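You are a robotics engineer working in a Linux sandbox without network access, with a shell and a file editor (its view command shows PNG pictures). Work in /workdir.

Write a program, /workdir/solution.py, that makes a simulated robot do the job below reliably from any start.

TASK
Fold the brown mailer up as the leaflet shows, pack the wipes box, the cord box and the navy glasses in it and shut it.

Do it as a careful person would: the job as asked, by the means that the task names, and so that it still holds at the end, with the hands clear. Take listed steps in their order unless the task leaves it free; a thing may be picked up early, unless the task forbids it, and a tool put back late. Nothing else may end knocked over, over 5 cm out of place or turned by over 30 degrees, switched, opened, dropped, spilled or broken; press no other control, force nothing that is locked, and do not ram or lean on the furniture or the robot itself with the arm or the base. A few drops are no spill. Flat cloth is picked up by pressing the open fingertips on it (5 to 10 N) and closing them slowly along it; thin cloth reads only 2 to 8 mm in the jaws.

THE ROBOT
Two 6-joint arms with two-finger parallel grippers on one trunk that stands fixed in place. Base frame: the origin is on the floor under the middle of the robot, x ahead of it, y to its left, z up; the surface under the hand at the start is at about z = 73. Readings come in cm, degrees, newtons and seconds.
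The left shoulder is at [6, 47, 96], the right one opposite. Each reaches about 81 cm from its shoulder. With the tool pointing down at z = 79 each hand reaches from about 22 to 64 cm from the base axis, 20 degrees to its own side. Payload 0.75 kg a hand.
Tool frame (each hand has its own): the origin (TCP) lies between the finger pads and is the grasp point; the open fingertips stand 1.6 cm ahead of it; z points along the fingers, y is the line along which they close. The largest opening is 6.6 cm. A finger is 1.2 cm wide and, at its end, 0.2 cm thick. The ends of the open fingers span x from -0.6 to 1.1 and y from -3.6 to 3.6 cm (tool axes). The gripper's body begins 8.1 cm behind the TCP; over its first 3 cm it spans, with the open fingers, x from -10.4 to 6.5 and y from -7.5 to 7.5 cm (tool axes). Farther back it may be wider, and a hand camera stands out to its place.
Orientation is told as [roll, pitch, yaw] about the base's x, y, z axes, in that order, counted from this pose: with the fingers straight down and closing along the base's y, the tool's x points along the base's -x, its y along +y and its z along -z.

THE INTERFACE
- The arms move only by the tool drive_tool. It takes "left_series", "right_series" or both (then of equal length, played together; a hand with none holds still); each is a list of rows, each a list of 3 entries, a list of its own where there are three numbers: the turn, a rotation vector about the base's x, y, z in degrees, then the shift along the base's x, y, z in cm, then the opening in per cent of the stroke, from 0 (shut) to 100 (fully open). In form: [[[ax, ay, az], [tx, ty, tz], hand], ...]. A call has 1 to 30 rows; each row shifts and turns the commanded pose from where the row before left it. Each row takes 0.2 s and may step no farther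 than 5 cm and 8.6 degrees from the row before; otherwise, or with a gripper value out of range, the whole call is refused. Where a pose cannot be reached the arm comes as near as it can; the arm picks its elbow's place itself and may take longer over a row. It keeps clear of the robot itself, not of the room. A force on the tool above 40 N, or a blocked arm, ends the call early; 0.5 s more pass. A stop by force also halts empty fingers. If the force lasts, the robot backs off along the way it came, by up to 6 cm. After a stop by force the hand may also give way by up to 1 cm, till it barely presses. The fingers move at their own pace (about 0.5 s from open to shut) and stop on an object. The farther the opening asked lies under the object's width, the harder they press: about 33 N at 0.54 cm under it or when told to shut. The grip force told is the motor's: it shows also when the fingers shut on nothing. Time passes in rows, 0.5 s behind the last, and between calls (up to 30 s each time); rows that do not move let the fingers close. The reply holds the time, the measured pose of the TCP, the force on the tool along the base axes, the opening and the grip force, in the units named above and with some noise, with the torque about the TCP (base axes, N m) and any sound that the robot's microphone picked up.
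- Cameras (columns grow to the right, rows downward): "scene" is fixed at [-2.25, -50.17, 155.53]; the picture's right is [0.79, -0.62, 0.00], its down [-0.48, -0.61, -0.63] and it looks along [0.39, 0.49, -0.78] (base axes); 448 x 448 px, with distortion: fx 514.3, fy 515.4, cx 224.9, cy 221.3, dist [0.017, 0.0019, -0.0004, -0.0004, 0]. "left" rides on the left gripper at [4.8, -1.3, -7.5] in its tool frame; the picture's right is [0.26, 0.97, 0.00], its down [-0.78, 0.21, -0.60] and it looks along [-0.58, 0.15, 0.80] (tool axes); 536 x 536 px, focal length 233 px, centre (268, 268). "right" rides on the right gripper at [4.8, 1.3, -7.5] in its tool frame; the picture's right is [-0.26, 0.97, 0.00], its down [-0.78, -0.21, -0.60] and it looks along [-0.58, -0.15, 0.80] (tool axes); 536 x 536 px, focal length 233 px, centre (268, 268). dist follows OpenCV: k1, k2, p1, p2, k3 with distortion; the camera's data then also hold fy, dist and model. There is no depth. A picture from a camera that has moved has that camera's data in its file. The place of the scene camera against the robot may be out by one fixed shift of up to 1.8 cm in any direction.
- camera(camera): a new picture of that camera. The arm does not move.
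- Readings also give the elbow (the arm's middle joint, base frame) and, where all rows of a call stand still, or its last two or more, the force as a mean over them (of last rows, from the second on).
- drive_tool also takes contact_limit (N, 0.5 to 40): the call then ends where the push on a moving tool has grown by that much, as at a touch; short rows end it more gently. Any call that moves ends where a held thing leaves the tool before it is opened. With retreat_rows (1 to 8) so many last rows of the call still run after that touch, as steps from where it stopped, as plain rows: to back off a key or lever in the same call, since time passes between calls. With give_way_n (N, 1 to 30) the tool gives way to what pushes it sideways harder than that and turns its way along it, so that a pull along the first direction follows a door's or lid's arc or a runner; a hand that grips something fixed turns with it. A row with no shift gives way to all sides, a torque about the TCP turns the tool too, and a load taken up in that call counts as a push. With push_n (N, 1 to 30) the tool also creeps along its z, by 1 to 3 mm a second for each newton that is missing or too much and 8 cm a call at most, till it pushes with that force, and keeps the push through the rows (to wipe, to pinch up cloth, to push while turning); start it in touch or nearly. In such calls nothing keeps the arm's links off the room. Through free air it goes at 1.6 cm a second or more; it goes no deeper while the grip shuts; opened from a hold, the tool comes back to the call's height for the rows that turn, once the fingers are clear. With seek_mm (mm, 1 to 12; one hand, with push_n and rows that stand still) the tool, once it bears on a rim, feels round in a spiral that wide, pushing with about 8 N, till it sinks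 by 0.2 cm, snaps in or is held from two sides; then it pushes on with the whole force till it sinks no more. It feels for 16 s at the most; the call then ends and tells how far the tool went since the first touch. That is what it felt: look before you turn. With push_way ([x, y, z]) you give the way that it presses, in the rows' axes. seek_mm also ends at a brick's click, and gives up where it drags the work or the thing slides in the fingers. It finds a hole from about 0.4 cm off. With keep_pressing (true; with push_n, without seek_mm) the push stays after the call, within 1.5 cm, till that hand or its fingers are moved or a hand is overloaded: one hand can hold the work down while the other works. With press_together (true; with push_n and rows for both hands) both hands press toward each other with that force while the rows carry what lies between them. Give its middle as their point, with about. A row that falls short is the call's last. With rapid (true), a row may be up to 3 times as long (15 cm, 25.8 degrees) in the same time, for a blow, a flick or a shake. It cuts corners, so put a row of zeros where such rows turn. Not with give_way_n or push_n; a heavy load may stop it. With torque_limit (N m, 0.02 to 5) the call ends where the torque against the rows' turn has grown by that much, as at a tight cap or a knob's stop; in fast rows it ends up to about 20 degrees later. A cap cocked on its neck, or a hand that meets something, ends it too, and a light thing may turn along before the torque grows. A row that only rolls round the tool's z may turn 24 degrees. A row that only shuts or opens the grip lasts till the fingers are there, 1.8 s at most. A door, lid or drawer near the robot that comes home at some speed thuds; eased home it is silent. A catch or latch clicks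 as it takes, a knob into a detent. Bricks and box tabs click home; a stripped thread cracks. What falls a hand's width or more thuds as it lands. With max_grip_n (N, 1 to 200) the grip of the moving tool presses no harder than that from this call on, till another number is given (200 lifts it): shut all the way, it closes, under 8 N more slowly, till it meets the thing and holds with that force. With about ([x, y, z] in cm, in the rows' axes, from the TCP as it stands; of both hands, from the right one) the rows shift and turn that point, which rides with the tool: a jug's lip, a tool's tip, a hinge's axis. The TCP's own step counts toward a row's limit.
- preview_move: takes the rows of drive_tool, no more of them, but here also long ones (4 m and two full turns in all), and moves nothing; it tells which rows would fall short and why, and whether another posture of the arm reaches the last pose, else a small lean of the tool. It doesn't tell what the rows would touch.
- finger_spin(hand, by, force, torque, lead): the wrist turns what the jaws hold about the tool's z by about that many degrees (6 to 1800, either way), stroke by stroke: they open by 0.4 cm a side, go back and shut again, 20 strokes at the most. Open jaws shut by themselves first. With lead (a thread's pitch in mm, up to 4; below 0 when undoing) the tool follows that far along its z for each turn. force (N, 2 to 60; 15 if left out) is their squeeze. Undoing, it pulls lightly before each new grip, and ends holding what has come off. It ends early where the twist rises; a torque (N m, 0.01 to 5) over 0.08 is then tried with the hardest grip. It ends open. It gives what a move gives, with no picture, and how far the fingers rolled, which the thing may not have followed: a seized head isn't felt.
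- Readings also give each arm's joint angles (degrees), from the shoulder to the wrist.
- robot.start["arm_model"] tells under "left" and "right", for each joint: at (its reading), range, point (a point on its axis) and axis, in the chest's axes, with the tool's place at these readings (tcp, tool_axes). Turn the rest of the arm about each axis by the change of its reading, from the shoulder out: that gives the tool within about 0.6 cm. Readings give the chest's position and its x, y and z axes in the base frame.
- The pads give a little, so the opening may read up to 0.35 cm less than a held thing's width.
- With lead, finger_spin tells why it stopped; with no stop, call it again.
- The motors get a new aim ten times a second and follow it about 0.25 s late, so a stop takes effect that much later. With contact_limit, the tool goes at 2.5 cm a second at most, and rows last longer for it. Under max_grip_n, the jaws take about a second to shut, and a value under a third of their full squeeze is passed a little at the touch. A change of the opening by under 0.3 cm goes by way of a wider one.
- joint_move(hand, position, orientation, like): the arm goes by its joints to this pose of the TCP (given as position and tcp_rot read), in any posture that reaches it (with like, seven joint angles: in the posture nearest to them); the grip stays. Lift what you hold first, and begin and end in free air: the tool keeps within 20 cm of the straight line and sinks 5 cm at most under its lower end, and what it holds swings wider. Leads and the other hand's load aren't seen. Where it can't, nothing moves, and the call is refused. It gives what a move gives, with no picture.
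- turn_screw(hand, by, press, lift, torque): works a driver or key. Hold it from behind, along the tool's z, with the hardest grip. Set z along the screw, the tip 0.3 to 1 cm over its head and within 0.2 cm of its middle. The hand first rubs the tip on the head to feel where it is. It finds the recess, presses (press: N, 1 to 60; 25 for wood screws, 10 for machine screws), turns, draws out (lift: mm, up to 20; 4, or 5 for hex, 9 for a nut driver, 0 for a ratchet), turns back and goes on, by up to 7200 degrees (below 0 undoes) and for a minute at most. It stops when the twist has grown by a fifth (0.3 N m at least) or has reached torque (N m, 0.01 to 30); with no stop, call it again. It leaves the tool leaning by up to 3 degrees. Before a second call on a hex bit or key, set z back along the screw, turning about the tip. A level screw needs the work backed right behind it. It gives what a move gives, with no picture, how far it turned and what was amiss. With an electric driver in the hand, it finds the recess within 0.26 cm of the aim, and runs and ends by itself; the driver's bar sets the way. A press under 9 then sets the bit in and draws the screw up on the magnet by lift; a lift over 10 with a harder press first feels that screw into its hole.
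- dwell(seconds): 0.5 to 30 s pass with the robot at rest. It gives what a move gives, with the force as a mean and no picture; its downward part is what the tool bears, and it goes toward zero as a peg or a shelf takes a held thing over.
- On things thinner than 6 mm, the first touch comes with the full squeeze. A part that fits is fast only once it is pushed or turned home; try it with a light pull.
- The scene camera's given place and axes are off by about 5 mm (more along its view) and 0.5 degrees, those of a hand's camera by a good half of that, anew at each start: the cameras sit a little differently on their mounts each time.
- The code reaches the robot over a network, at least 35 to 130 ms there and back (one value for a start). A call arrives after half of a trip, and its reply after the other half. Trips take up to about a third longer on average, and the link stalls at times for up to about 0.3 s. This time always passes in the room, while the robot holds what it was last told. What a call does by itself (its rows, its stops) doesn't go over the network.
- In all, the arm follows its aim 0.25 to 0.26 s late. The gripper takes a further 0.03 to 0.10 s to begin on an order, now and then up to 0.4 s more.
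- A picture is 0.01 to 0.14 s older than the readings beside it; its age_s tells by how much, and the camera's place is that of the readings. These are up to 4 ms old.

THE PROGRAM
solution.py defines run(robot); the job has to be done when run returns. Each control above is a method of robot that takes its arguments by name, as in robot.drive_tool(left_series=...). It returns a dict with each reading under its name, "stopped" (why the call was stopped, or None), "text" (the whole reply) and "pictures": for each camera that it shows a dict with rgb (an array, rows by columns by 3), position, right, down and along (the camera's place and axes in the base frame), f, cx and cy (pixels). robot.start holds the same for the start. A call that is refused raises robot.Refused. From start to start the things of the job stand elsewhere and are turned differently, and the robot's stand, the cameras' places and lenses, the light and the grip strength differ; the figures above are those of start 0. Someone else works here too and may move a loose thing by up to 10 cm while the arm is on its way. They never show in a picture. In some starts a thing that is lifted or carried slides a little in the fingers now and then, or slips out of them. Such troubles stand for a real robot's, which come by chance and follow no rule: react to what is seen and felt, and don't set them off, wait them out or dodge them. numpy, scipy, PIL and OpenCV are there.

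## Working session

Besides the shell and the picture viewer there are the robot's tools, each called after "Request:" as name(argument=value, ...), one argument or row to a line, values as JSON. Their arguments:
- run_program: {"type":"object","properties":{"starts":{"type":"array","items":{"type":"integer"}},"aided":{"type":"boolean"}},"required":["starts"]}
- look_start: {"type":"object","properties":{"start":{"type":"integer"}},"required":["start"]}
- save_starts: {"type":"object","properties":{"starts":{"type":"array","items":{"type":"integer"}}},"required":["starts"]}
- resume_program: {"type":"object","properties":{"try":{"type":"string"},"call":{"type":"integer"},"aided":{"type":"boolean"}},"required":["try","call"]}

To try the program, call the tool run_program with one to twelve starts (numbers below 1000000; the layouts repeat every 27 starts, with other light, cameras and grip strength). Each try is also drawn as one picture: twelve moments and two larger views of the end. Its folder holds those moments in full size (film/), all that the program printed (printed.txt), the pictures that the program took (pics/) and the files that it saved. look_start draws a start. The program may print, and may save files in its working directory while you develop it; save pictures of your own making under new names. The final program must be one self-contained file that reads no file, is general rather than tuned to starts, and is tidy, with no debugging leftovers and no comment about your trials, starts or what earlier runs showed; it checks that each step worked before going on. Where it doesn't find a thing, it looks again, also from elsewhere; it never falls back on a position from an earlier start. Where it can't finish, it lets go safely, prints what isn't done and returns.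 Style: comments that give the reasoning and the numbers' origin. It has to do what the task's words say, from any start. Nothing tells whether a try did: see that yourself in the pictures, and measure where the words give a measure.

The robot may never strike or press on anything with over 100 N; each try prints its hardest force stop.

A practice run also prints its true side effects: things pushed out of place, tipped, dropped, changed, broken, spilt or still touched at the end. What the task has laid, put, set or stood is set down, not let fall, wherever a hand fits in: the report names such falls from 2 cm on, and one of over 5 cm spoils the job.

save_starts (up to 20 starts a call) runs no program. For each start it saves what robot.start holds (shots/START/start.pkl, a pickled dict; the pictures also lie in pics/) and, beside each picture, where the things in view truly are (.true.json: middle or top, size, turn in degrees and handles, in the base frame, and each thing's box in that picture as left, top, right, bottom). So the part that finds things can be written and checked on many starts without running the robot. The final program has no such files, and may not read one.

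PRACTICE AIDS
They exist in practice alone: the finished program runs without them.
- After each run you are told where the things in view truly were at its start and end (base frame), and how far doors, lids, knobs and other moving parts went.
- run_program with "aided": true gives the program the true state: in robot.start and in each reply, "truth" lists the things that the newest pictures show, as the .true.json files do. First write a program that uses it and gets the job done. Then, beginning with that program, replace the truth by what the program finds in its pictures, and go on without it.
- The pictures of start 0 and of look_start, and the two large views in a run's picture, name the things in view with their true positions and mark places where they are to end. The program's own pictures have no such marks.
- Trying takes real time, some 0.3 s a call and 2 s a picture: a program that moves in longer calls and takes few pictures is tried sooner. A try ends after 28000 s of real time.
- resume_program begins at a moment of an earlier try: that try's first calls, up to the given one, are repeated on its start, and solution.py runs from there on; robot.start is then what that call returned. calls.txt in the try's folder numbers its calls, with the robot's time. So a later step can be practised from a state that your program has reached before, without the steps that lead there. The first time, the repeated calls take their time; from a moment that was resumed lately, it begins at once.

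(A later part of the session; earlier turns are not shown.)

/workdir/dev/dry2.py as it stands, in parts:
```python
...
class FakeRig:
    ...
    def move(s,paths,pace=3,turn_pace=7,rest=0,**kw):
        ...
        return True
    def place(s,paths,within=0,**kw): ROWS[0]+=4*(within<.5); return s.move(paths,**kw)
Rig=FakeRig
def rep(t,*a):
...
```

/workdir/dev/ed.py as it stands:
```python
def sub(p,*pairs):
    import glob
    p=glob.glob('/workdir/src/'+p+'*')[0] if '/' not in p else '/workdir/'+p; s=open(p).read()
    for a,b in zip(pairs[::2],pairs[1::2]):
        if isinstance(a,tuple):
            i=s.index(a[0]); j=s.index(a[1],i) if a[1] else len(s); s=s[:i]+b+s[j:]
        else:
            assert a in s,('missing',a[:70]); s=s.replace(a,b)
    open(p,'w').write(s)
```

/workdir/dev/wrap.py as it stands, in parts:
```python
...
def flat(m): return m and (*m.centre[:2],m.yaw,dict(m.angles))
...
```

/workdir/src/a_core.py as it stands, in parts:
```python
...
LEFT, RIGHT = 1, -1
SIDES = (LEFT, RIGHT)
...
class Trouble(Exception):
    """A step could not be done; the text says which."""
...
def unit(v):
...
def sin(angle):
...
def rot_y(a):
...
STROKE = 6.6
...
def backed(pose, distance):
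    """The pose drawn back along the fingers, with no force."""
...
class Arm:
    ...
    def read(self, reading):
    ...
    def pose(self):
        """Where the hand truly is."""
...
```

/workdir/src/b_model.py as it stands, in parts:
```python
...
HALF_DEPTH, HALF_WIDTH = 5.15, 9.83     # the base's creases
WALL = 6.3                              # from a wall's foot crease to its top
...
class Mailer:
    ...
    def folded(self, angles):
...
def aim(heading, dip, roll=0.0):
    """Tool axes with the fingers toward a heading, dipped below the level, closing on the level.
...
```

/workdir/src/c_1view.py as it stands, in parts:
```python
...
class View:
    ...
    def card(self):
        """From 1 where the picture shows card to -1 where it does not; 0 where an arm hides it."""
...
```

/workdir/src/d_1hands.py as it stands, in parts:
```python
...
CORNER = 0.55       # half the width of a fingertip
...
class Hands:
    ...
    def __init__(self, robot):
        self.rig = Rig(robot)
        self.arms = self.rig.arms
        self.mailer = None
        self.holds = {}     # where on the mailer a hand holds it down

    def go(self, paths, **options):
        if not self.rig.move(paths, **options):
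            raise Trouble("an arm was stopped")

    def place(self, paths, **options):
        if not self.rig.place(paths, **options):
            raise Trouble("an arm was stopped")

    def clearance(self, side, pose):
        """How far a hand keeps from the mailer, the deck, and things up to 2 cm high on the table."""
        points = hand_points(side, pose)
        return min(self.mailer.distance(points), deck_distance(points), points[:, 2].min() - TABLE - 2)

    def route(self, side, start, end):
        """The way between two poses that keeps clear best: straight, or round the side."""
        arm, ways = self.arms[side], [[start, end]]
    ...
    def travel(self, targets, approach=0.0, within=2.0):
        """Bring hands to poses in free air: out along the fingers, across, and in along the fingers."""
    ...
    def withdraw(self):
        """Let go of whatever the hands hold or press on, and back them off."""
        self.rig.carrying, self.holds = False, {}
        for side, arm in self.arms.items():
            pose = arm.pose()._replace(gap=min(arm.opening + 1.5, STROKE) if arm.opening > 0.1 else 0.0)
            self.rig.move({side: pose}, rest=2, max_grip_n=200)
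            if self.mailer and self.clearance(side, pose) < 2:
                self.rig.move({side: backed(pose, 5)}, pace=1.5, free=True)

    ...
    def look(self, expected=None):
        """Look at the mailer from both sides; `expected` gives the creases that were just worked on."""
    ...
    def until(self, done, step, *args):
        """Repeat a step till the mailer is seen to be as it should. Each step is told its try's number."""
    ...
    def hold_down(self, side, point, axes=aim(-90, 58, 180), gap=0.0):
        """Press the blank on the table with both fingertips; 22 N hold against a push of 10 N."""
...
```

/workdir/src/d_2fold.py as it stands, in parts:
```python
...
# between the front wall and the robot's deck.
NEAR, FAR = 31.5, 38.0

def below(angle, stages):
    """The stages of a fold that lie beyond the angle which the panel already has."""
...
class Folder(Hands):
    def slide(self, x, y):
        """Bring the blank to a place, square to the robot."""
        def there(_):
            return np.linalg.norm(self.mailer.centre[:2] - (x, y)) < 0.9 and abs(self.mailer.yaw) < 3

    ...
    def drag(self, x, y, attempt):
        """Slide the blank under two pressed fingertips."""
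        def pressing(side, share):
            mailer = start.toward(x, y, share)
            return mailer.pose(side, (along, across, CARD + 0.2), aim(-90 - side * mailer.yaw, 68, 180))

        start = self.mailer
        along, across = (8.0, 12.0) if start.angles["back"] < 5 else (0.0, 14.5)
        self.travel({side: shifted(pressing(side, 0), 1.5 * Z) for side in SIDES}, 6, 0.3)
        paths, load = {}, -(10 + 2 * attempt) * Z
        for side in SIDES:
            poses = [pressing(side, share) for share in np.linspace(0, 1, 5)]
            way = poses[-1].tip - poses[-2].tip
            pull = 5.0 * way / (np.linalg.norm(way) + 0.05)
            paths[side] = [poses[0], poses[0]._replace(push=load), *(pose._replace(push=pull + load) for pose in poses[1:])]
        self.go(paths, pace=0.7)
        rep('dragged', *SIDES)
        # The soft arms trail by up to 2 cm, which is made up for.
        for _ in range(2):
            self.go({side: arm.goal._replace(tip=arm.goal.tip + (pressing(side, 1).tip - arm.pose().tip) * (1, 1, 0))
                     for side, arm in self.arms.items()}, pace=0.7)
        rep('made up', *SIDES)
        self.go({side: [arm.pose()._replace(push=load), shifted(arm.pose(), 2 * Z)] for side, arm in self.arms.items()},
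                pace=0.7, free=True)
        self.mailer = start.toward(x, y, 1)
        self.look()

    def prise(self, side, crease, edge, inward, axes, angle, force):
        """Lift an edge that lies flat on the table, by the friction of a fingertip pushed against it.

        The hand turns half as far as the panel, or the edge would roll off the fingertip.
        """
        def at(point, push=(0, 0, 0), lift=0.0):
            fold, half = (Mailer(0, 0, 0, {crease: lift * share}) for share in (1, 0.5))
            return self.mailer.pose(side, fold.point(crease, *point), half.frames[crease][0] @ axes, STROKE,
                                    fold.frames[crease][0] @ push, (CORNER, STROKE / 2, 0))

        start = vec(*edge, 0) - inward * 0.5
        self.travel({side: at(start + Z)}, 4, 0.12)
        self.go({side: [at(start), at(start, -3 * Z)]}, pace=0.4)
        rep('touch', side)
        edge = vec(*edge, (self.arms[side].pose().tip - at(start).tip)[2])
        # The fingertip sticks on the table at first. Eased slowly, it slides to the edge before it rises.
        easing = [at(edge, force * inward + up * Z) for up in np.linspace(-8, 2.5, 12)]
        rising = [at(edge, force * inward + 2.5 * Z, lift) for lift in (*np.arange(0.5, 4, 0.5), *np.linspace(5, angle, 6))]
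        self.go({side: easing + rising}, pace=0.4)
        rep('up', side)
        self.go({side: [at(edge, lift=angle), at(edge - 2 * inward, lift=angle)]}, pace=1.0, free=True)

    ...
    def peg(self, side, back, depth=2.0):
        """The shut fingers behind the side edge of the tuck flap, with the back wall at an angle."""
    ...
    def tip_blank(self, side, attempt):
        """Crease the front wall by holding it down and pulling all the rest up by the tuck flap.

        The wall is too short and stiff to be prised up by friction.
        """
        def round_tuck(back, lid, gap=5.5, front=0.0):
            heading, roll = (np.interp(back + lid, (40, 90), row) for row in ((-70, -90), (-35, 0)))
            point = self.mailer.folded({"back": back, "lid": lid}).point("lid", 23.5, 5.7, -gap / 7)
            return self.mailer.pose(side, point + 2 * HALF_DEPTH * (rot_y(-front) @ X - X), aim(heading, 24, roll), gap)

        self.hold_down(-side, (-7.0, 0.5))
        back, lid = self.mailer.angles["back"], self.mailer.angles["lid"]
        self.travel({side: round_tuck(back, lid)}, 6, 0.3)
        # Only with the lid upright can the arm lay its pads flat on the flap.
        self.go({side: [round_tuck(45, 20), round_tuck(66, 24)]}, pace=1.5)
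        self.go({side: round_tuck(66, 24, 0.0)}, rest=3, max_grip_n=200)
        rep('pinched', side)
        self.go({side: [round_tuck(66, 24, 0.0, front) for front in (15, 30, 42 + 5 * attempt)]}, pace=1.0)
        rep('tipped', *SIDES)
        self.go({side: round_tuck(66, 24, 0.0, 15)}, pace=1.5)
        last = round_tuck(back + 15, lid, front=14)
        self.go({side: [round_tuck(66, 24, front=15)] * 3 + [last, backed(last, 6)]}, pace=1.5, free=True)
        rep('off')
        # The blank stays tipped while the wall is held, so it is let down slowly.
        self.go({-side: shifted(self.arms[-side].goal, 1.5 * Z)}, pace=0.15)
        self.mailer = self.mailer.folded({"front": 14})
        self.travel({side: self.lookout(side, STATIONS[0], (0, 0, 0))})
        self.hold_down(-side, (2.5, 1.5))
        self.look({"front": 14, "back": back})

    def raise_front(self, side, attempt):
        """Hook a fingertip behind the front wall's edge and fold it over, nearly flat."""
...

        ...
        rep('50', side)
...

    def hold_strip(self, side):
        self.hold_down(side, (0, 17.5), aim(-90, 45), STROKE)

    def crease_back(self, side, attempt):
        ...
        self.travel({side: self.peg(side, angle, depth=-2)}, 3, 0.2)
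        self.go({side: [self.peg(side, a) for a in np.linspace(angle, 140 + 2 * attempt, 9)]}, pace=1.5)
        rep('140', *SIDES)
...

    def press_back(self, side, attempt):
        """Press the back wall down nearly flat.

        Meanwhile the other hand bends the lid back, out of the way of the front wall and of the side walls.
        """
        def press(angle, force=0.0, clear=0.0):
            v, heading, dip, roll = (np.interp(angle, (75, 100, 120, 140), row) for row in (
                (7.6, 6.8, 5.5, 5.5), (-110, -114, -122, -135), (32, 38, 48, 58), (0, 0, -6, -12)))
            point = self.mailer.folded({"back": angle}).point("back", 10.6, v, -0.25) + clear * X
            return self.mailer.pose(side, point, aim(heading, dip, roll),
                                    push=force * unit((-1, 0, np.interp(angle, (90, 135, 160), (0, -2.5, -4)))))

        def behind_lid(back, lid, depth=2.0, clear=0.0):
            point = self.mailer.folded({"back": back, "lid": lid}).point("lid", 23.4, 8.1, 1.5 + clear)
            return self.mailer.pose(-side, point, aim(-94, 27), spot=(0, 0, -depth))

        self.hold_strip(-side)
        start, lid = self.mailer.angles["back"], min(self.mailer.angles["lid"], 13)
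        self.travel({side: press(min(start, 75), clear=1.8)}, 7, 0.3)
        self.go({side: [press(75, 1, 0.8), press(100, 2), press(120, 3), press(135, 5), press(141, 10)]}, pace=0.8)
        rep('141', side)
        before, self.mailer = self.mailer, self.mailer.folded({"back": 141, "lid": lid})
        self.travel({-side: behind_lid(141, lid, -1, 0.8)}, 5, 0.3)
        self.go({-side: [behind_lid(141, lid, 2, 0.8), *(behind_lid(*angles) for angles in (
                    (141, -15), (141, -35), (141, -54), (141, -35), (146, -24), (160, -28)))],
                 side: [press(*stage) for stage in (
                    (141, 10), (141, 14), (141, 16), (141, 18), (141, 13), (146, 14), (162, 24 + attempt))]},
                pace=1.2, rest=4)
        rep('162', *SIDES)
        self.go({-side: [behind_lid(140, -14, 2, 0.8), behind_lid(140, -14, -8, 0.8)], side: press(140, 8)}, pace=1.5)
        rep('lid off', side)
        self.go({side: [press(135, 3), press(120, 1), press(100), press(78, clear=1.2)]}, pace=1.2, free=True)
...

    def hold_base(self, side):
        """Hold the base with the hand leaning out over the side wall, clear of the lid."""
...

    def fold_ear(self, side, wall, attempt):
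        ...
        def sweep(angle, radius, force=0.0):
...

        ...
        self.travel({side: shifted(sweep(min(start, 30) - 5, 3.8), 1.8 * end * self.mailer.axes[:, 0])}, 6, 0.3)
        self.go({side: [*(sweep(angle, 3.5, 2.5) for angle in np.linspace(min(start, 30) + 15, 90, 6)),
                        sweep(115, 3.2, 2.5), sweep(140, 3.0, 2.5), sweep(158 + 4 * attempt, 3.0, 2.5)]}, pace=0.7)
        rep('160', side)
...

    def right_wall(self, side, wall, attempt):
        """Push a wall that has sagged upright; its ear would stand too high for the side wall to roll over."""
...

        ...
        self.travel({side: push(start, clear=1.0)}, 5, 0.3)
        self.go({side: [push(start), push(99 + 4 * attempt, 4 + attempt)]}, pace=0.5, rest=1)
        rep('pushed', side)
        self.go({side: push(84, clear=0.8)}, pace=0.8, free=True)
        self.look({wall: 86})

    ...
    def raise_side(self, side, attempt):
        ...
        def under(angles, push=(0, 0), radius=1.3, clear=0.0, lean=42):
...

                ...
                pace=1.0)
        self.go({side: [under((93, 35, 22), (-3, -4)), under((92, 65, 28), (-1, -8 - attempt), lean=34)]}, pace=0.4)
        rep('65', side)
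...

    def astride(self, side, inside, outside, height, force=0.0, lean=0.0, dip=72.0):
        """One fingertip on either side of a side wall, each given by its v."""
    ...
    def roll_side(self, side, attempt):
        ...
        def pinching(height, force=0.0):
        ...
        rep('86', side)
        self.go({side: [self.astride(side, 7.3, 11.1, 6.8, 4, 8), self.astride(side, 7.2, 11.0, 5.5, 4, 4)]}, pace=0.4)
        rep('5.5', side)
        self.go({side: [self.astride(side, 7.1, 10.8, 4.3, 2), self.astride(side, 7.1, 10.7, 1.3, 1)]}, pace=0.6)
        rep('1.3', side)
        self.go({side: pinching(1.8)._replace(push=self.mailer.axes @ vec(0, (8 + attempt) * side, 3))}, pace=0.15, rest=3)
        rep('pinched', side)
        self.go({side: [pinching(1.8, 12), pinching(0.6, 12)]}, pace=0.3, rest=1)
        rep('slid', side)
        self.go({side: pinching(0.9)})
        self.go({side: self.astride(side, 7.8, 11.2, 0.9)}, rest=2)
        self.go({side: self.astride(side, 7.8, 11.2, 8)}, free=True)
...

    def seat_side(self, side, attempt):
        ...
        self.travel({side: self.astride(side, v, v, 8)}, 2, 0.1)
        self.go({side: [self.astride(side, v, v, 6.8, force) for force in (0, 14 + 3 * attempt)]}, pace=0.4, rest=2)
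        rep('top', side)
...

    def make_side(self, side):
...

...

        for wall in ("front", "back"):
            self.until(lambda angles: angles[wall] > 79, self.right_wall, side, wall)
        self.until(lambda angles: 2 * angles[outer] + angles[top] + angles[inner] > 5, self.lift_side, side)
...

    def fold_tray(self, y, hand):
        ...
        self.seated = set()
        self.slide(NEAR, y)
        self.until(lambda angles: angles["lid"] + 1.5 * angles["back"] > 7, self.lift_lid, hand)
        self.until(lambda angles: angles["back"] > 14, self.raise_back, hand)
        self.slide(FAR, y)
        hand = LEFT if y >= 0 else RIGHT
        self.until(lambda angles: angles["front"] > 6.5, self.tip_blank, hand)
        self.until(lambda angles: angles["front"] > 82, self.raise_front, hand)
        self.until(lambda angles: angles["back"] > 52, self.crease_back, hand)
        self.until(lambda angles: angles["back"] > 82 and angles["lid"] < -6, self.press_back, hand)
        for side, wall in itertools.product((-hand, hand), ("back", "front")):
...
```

```bash
cd /workdir && python3 - <<'E'
exec(open('dev/ed.py').read())
sub('d_1',("    def go(self","    def place("),'''    def go(self, paths, **options):
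        self.halted = False
        if not self.rig.move(paths, **options):
            raise Trouble("an arm was stopped")

    def work(self, paths, **options):
        """A stroke against the card. After a stop the further strokes are left out, up to the move that lets go."""
        holding = {side: arm.goal._replace(push=0.8 * arm.goal.push) for side, arm in self.arms.items() if side not in paths}
        if not self.halted and not self.rig.move(paths, **options):
            self.halted = True
            rep('!! halted', *SIDES)
            if holding:     # a stop ends the other hand's push too
                self.rig.move(holding)

''',
"        self.holds = {}     # where","        self.halted = False\n        self.holds = {}     # where",
("        self.rig.carrying, self.holds = False, {}\n","            pose = arm.pose()"),'''        order = sorted(self.arms.items(), key=lambda item: item[0] in self.holds)
        self.rig.carrying, self.halted, self.holds = False, False, {}
        for side, arm in order:
''')
sub('d_2',"NEAR, FAR = 31.5, 38.0","NEAR, FAR = 31.3, 38.5",
"return np.linalg.norm(self.mailer.centre[:2] - (x, y)) < 0.9 and abs(self.mailer.yaw) < 3","return (abs(self.mailer.centre[:2] - (x, y)) < (1.0, 1.5)).all() and abs(self.mailer.yaw) < 4",
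("        # The soft arms trail","        self.go({side: [arm.pose()._replace(push=load)"),"",
"        self.go(paths, pace=0.7)\n","        self.work(paths, pace=0.7)\n",
"self.go({side: easing + rising}","self.work({side: easing + rising}",
"self.go({side: [round_tuck(66, 24, 0.0, front)","self.work({side: [round_tuck(66, 24, 0.0, front)",
"(15, 30, 42 + 5 * attempt)","(15, 30, 46 + 4 * attempt)",
("    def raise_front","    def hold_strip"),'''    def flatten(self, side, wall, press):
        """One hand has a wall at 141 degrees; with the other beside it, press the wall nearly flat.

        From there on the ears' roots bear on the base and the ears bend back, which takes up to 40 N.
        """
        self.travel({-side: backed(press(-side, 141), 1.2)}, 4, 0.3)
        self.work({-side: [press(-side, 141), press(-side, 141, 8)]}, pace=0.6)
        self.work({hand: [press(hand, 150, 14), press(hand, 164, 14)] for hand in SIDES}, pace=0.4, rest=2)
        rep('164', *SIDES)
        self.go({side: press(side, 141, 10), -side: [press(-side, 141), backed(press(-side, 141), 3)]}, pace=1.0)
        rep('eased', side)
        self.mailer = self.mailer.folded({(wall + " ear", hand): -38 for hand in SIDES})

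    def raise_front(self, side, attempt):
        """Hook a fingertip behind the front wall's edge and fold it over."""
        def hook(hand, angle, force=0.0, clear=0.0):
            gap, dip = (STROKE, 75) if hand == side else (0.0, 62)
            radius, depth = (WALL, np.interp(angle, (25, 90), (room, 1.2))) if angle < 105 else (5.5, 0)
            edge = self.mailer.folded({"front": angle}).point("front", -HALF_DEPTH - radius, 5.5, 0)
            push = unit((1, 0, np.interp(angle, (20, 90, 135, 160), (0.4, 0, -2.5, -4))))
            return self.mailer.pose(hand, edge - clear * X, rot_y(-4 - 0.15 * min(angle, 135)) @ aim(-90, dip, 180),
                                    gap, force * push, (-CORNER, gap / 2 + 0.1, -depth))

        self.hold_down(-side, (2.5, 1.5))
        start = self.mailer.angles["front"]
        room = min(1.2, WALL * sin(start) - 0.3)
        self.travel({side: hook(side, start, clear=0.8)}, 4, 0.12)
        self.work({side: [hook(side, *stage) for stage in ((start, 5 + attempt), *below(start, ((35, 7), (50, 6))))]}, pace=0.5)
        rep('50', side)
        self.work({side: [hook(side, *stage) for stage in below(start, ((65, 5), (80, 4), (95, 4), (115, 4), (135, 5), (141, 10)))]},
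                  pace=0.8)
        rep('141', side)
        self.mailer = self.mailer.folded({"front": 141})
        self.flatten(side, "front", hook)
        self.hold_strip(-side)
        last = hook(side, 70, clear=0.8)
        self.go({side: [*(hook(side, angle) for angle in (130, 110, 85)), last, backed(last, 3)]}, pace=1.0, free=True)
        self.look({"front": 85, ("front ear", LEFT): -38, ("front ear", RIGHT): -38})

''',
"self.go({side: [self.peg(side, a) for a in np.linspace","self.work({side: [self.peg(side, a) for a in np.linspace",
("    def press_back","    def hold_base"),'''    def press_back(self, side, attempt):
        """Press the back wall down, and bend the lid back, out of the way of the front wall and of the side walls."""
        def press(hand, angle, force=0.0, clear=0.0):
            v, heading, dip, roll = (np.interp(angle, (75, 100, 120, 140), row) for row in (
                (7.6, 6.8, 5.5, 5.5), (-110, -114, -122, -135), (32, 38, 48, 58), (0, 0, -6, -12)))
            point = self.mailer.folded({"back": angle}).point("back", 10.9, v, -0.25) + clear * X
            return self.mailer.pose(hand, point, aim(heading, dip, roll),
                                    push=force * unit((-1, 0, np.interp(angle, (90, 135, 160), (0, -2.5, -4)))))

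        def behind_lid(lid, depth=2.0, clear=0.0):
            point = self.mailer.folded({"lid": lid}).point("lid", 23.4, 8.1, 1.5 + clear)
            return self.mailer.pose(-side, point, aim(-94, 27), spot=(0, 0, -depth))

        self.hold_strip(-side)
        start, lid = self.mailer.angles["back"], min(self.mailer.angles["lid"], 13)
        self.travel({side: press(side, min(start, 75), clear=1.8)}, 7, 0.3)
        self.work({side: [press(side, *stage) for stage in ((75, 1, 0.8), (100, 2), (120, 3), (135, 5), (141, 10))]}, pace=0.8)
        rep('141', side)
        self.mailer = self.mailer.folded({"back": 141, "lid": lid})
        self.travel({-side: behind_lid(lid, -1, 0.8)}, 5, 0.3)
        self.work({-side: [behind_lid(lid, 2, 0.8), *(behind_lid(angle) for angle in (-15, -35, -52 - 3 * attempt))],
                   side: [press(side, 141, force) for force in (10, 14, 16, 18)]}, pace=1.2)
        rep('-52', *SIDES)
        self.go({-side: [behind_lid(-35), behind_lid(-12, 2, 0.8), behind_lid(-12, -3, 0.8)], side: press(side, 141, 12)}, pace=1.5)
        self.mailer = self.mailer.folded({"lid": -17})
        self.flatten(side, "back", press)
        self.hold_strip(-side)
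        self.go({side: [press(side, *stage) for stage in ((135, 3), (120, 1), (100, 0), (78, 0, 1.2))]}, pace=1.0, free=True)
        self.look({"back": 88, "lid": -16, ("back ear", LEFT): -38, ("back ear", RIGHT): -38})

''',
"self.go({side: [*(sweep(angle, 3.5","self.work({side: [*(sweep(angle, 3.5",
"                        sweep(115, 3.2","                          sweep(115, 3.2",
"self.go({side: [push(start), push(99 + 4 * attempt, 4 + attempt)]}, pace=0.5, rest=1)","self.work({side: [push(start), push(95, 3 + attempt)]}, pace=0.5, rest=1)",
"""        self.go({side: push(84, clear=0.8)}, pace=0.8, free=True)
        self.look({wall: 86})""","""        # Friction in the crease keeps the wall up only if it is let go slowly.
        self.go({side: [*(push(95 - 1.2 * k, (3 + attempt) * max(0, 1 - k / 8)) for k in range(1, 13)), push(80, clear=0.8)]},
                pace=0.5, free=True)
        self.look({wall: 88})""",
"self.go({side: [under((93, 35","self.work({side: [under((93, 35",
"self.go({side: [self.astride(side, 7.3, 11.1, 6.8","self.work({side: [self.astride(side, 7.3, 11.1, 6.8",
"self.go({side: [self.astride(side, 7.1, 10.8","self.work({side: [self.astride(side, 7.1, 10.8",
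"self.go({side: pinching(1.8)._replace","self.work({side: pinching(1.8)._replace",
"self.go({side: [pinching(1.8, 12)","self.work({side: [pinching(1.8, 12)",
"""self.go({side: pinching(0.9)})
        self.go({side: self.astride(side, 7.8, 11.2, 0.9)}""","""self.work({side: pinching(0.9)})
        self.work({side: self.astride(side, 7.8, 11.2, 0.9)}""",
"self.go({side: [self.astride(side, v, v, 6.8, force)","self.work({side: [self.astride(side, v, v, 6.8, force)",
"""            self.until(lambda angles: angles[wall] > 79, self.right_wall, side, wall)""","""            if self.mailer.angles[wall] < 84 and not self.seated:
                self.right_wall(side, wall, 0)
            self.until(lambda angles: angles[wall] > 77, self.right_wall, side, wall)""",
'angles["front"] > 82','angles["front"] > 76','angles["back"] > 82 and','angles["back"] > 78 and',
'''        self.slide(NEAR, y)
        self.until(lambda angles: angles["lid"] + 1.5 * angles["back"] > 7, self.lift_lid, hand)
        self.until(lambda angles: angles["back"] > 14, self.raise_back, hand)
''','''        if self.mailer.angles["back"] < 14:
            self.slide(NEAR, y)
            self.until(lambda angles: angles["lid"] + 1.5 * angles["back"] > 7, self.lift_lid, hand)
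            self.until(lambda angles: angles["back"] > 14, self.raise_back, hand)
''')
E
python3 dev/dry2.py 1 raise_front press_back
```

```text
-- == raise_front(1,) 0
-- 50
-- 141
route raise_front(1,) 0 right 3.1 [0] [ 2. -4.  5.] [-3. -7.  8.] clear 2.1 4.4
    [3.1 5. 3.3] fin+1/front=-1.7 fin+1/front=-0.5 fin-1/front=-1.8
-- 164
-- eased
route raise_front(1,) 0 right 17.7 [1] [-2. -6.  6.] [  0. -22.   8.] clear 2.5 5.8
-- held
-- == press_back(1,) 0
    [10.3 8.8 5.9] fin-1/wing=-0.5
    [10. 8. 5.4] fin-1/wing=-1.6
    [9.8 7.6 5.1] fin-1/wing=-1.8
    [7.8 7.6 5.6] fin+1/lid=-0.3 rail/wing=0.1 fin-1/wing=-2.5
    [4.5 6.8 5.9] fin+1/wing=-1.6 rail/wing=-1.3
    [2.6 5.5 5.3] rail/lid=-1.8 rail/tuck=0.0 fin+1/wing=-2.5 rail/wing=-2.6
    [1.4 5.5 4.5] rail/lid=-3.2 rail/tuck=-1.1 rail/wing=-2.0 wrist/wing=0.1
    [0.9 5.5 4.1] rail/lid=-3.6 rail/tuck=-0.8 rail/wing=-1.9 wrist/wing=-0.2
-- 141
-- -52
    [ 1.6 -6.1 5.5] hands 1.9 block/block
    [ 1.4 -5.9 5.1] hands 1.5 block/block
    [ 0.9 -5.5 4.1] hands 0.7 block/block
    [ 0.9 -5.5 4.1] hands 0.7 block/block
    [0.4 5.5 3.4] hands 0.7 block/block
    [-0.3 5.5 2.1] fin+1/back=-1.9 fin-1/back=-1.0 fin+1/lid=-0.3 fin-1/lid=-2.2 fin+1/back=-1.0 fin-1/back=-1.9 fin+1/lid=-2.2 fin-1/lid=-0.3 hands 0.7 block/block
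-- 164
    [0.9 5.5 4.1] hands 0.7 block/block
-- eased
-- held
    [7.9 7.5 5.7] rail/wing=0.3 fin-1/wing=-2.0
slack lift_lid(1,) 0 -2 lw [15.  8.  6.]
slack raise_front(1,) 0 -13 rw [ 0. -5.  2.]
fx raise_back(1,) 0 56.9 [59. 18. 78.]; tip_blank(1,) 0 56.7 [62. 12. 84.]; crease_back(1,) 0 59.4 [64. 19. 82.]; press_back(1,) 0 55.1 [62. 33. 87.]; fold_ear(-1, 'back') 0 56.8 [ 61. -18.  81.]; fold_ear(1, 'back') 0 57.4 [61. 20. 80.]; pack('wipes box',) 0 58.2 [ 62. -29.  81.]; pack('cord box',) 0 64.3 [68. 29. 80.];
sim s 855.6 cpu 20.342207193374634
```

```bash
cd /workdir && python3 - <<'E'
exec(open('dev/ed.py').read())
sub('d_2',"gap, dip = (STROKE, 75) if hand == side else (0.0, 62)","gap, lean, dip = (STROKE, 4 + 0.15 * min(angle, 135), 75) if hand == side else (0.0, 0, 58)",
"rot_y(-4 - 0.15 * min(angle, 135)) @ aim(-90, dip, 180),\n                                    gap,","rot_y(-lean) @ aim(-90, dip, 180), gap,\n                                   ",
"""            return self.mailer.pose(hand, point, aim(heading, dip, roll),
""","""            return self.mailer.pose(hand, point, aim(heading, dip, roll) if hand == side else aim(-112, 45),
""")
E
python3 dev/dry2.py 1 raise_front press_back | grep -v 'wing\|^fx';python3 dev/dry2.py 7 | grep -v ^fx
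```

```text
-- == raise_front(1,) 0
-- 50
-- 141
    [3.1 5. 3.3] fin+1/front=-1.7 fin-1/front=-1.0
-- 164
-- eased
-- held
-- == press_back(1,) 0
-- 141
-- -52
-- 164
-- eased
-- held
slack lift_lid(1,) 0 -2 lw [15.  8.  6.]
sim s 851.4000000000001 cpu 19.686857223510742
slack lift_lid(1,) 0 -6 lw [15.  8.  6.]
slack raise_front(1,) 0 0 lw [3. 5. 3.]
slack fold_ear(-1, 'back') 0 0 lw [-0.  3.  0.]
slack fold_ear(1, 'back') 0 0 lw [-0.  3.  0.]
slack lift_side(-1,) 0 0 lw [-0.  3.  0.]
slack seat_side(-1,) 0 0 lw [-0.  3.  0.]
sim s 855.2 cpu 3.875833749771118
```

```bash
cd /workdir && python3 dev/dry2.py 1 press_back | sed -n '/-- -52/,/eased/p'; ./mk e50
```

```text
-- -52
    [0.4 5.5 3.4] fin+1/back=-0.8 fin+1/lid=-1.2 rail/wing=0.1
    [-0.3 5.5 2.1] fin+1/back=-1.9 fin-1/back=-1.0 fin+1/lid=-0.3 fin-1/lid=-2.2 fin+1/back=-0.6 fin-1/back=-1.9 fin+1/lid=-1.6 fin-1/lid=-0.3 fin+1/back ear=-0.3 fin+1/wing=-1.6 rail/wing=-1.0
-- 164
-- eased
```

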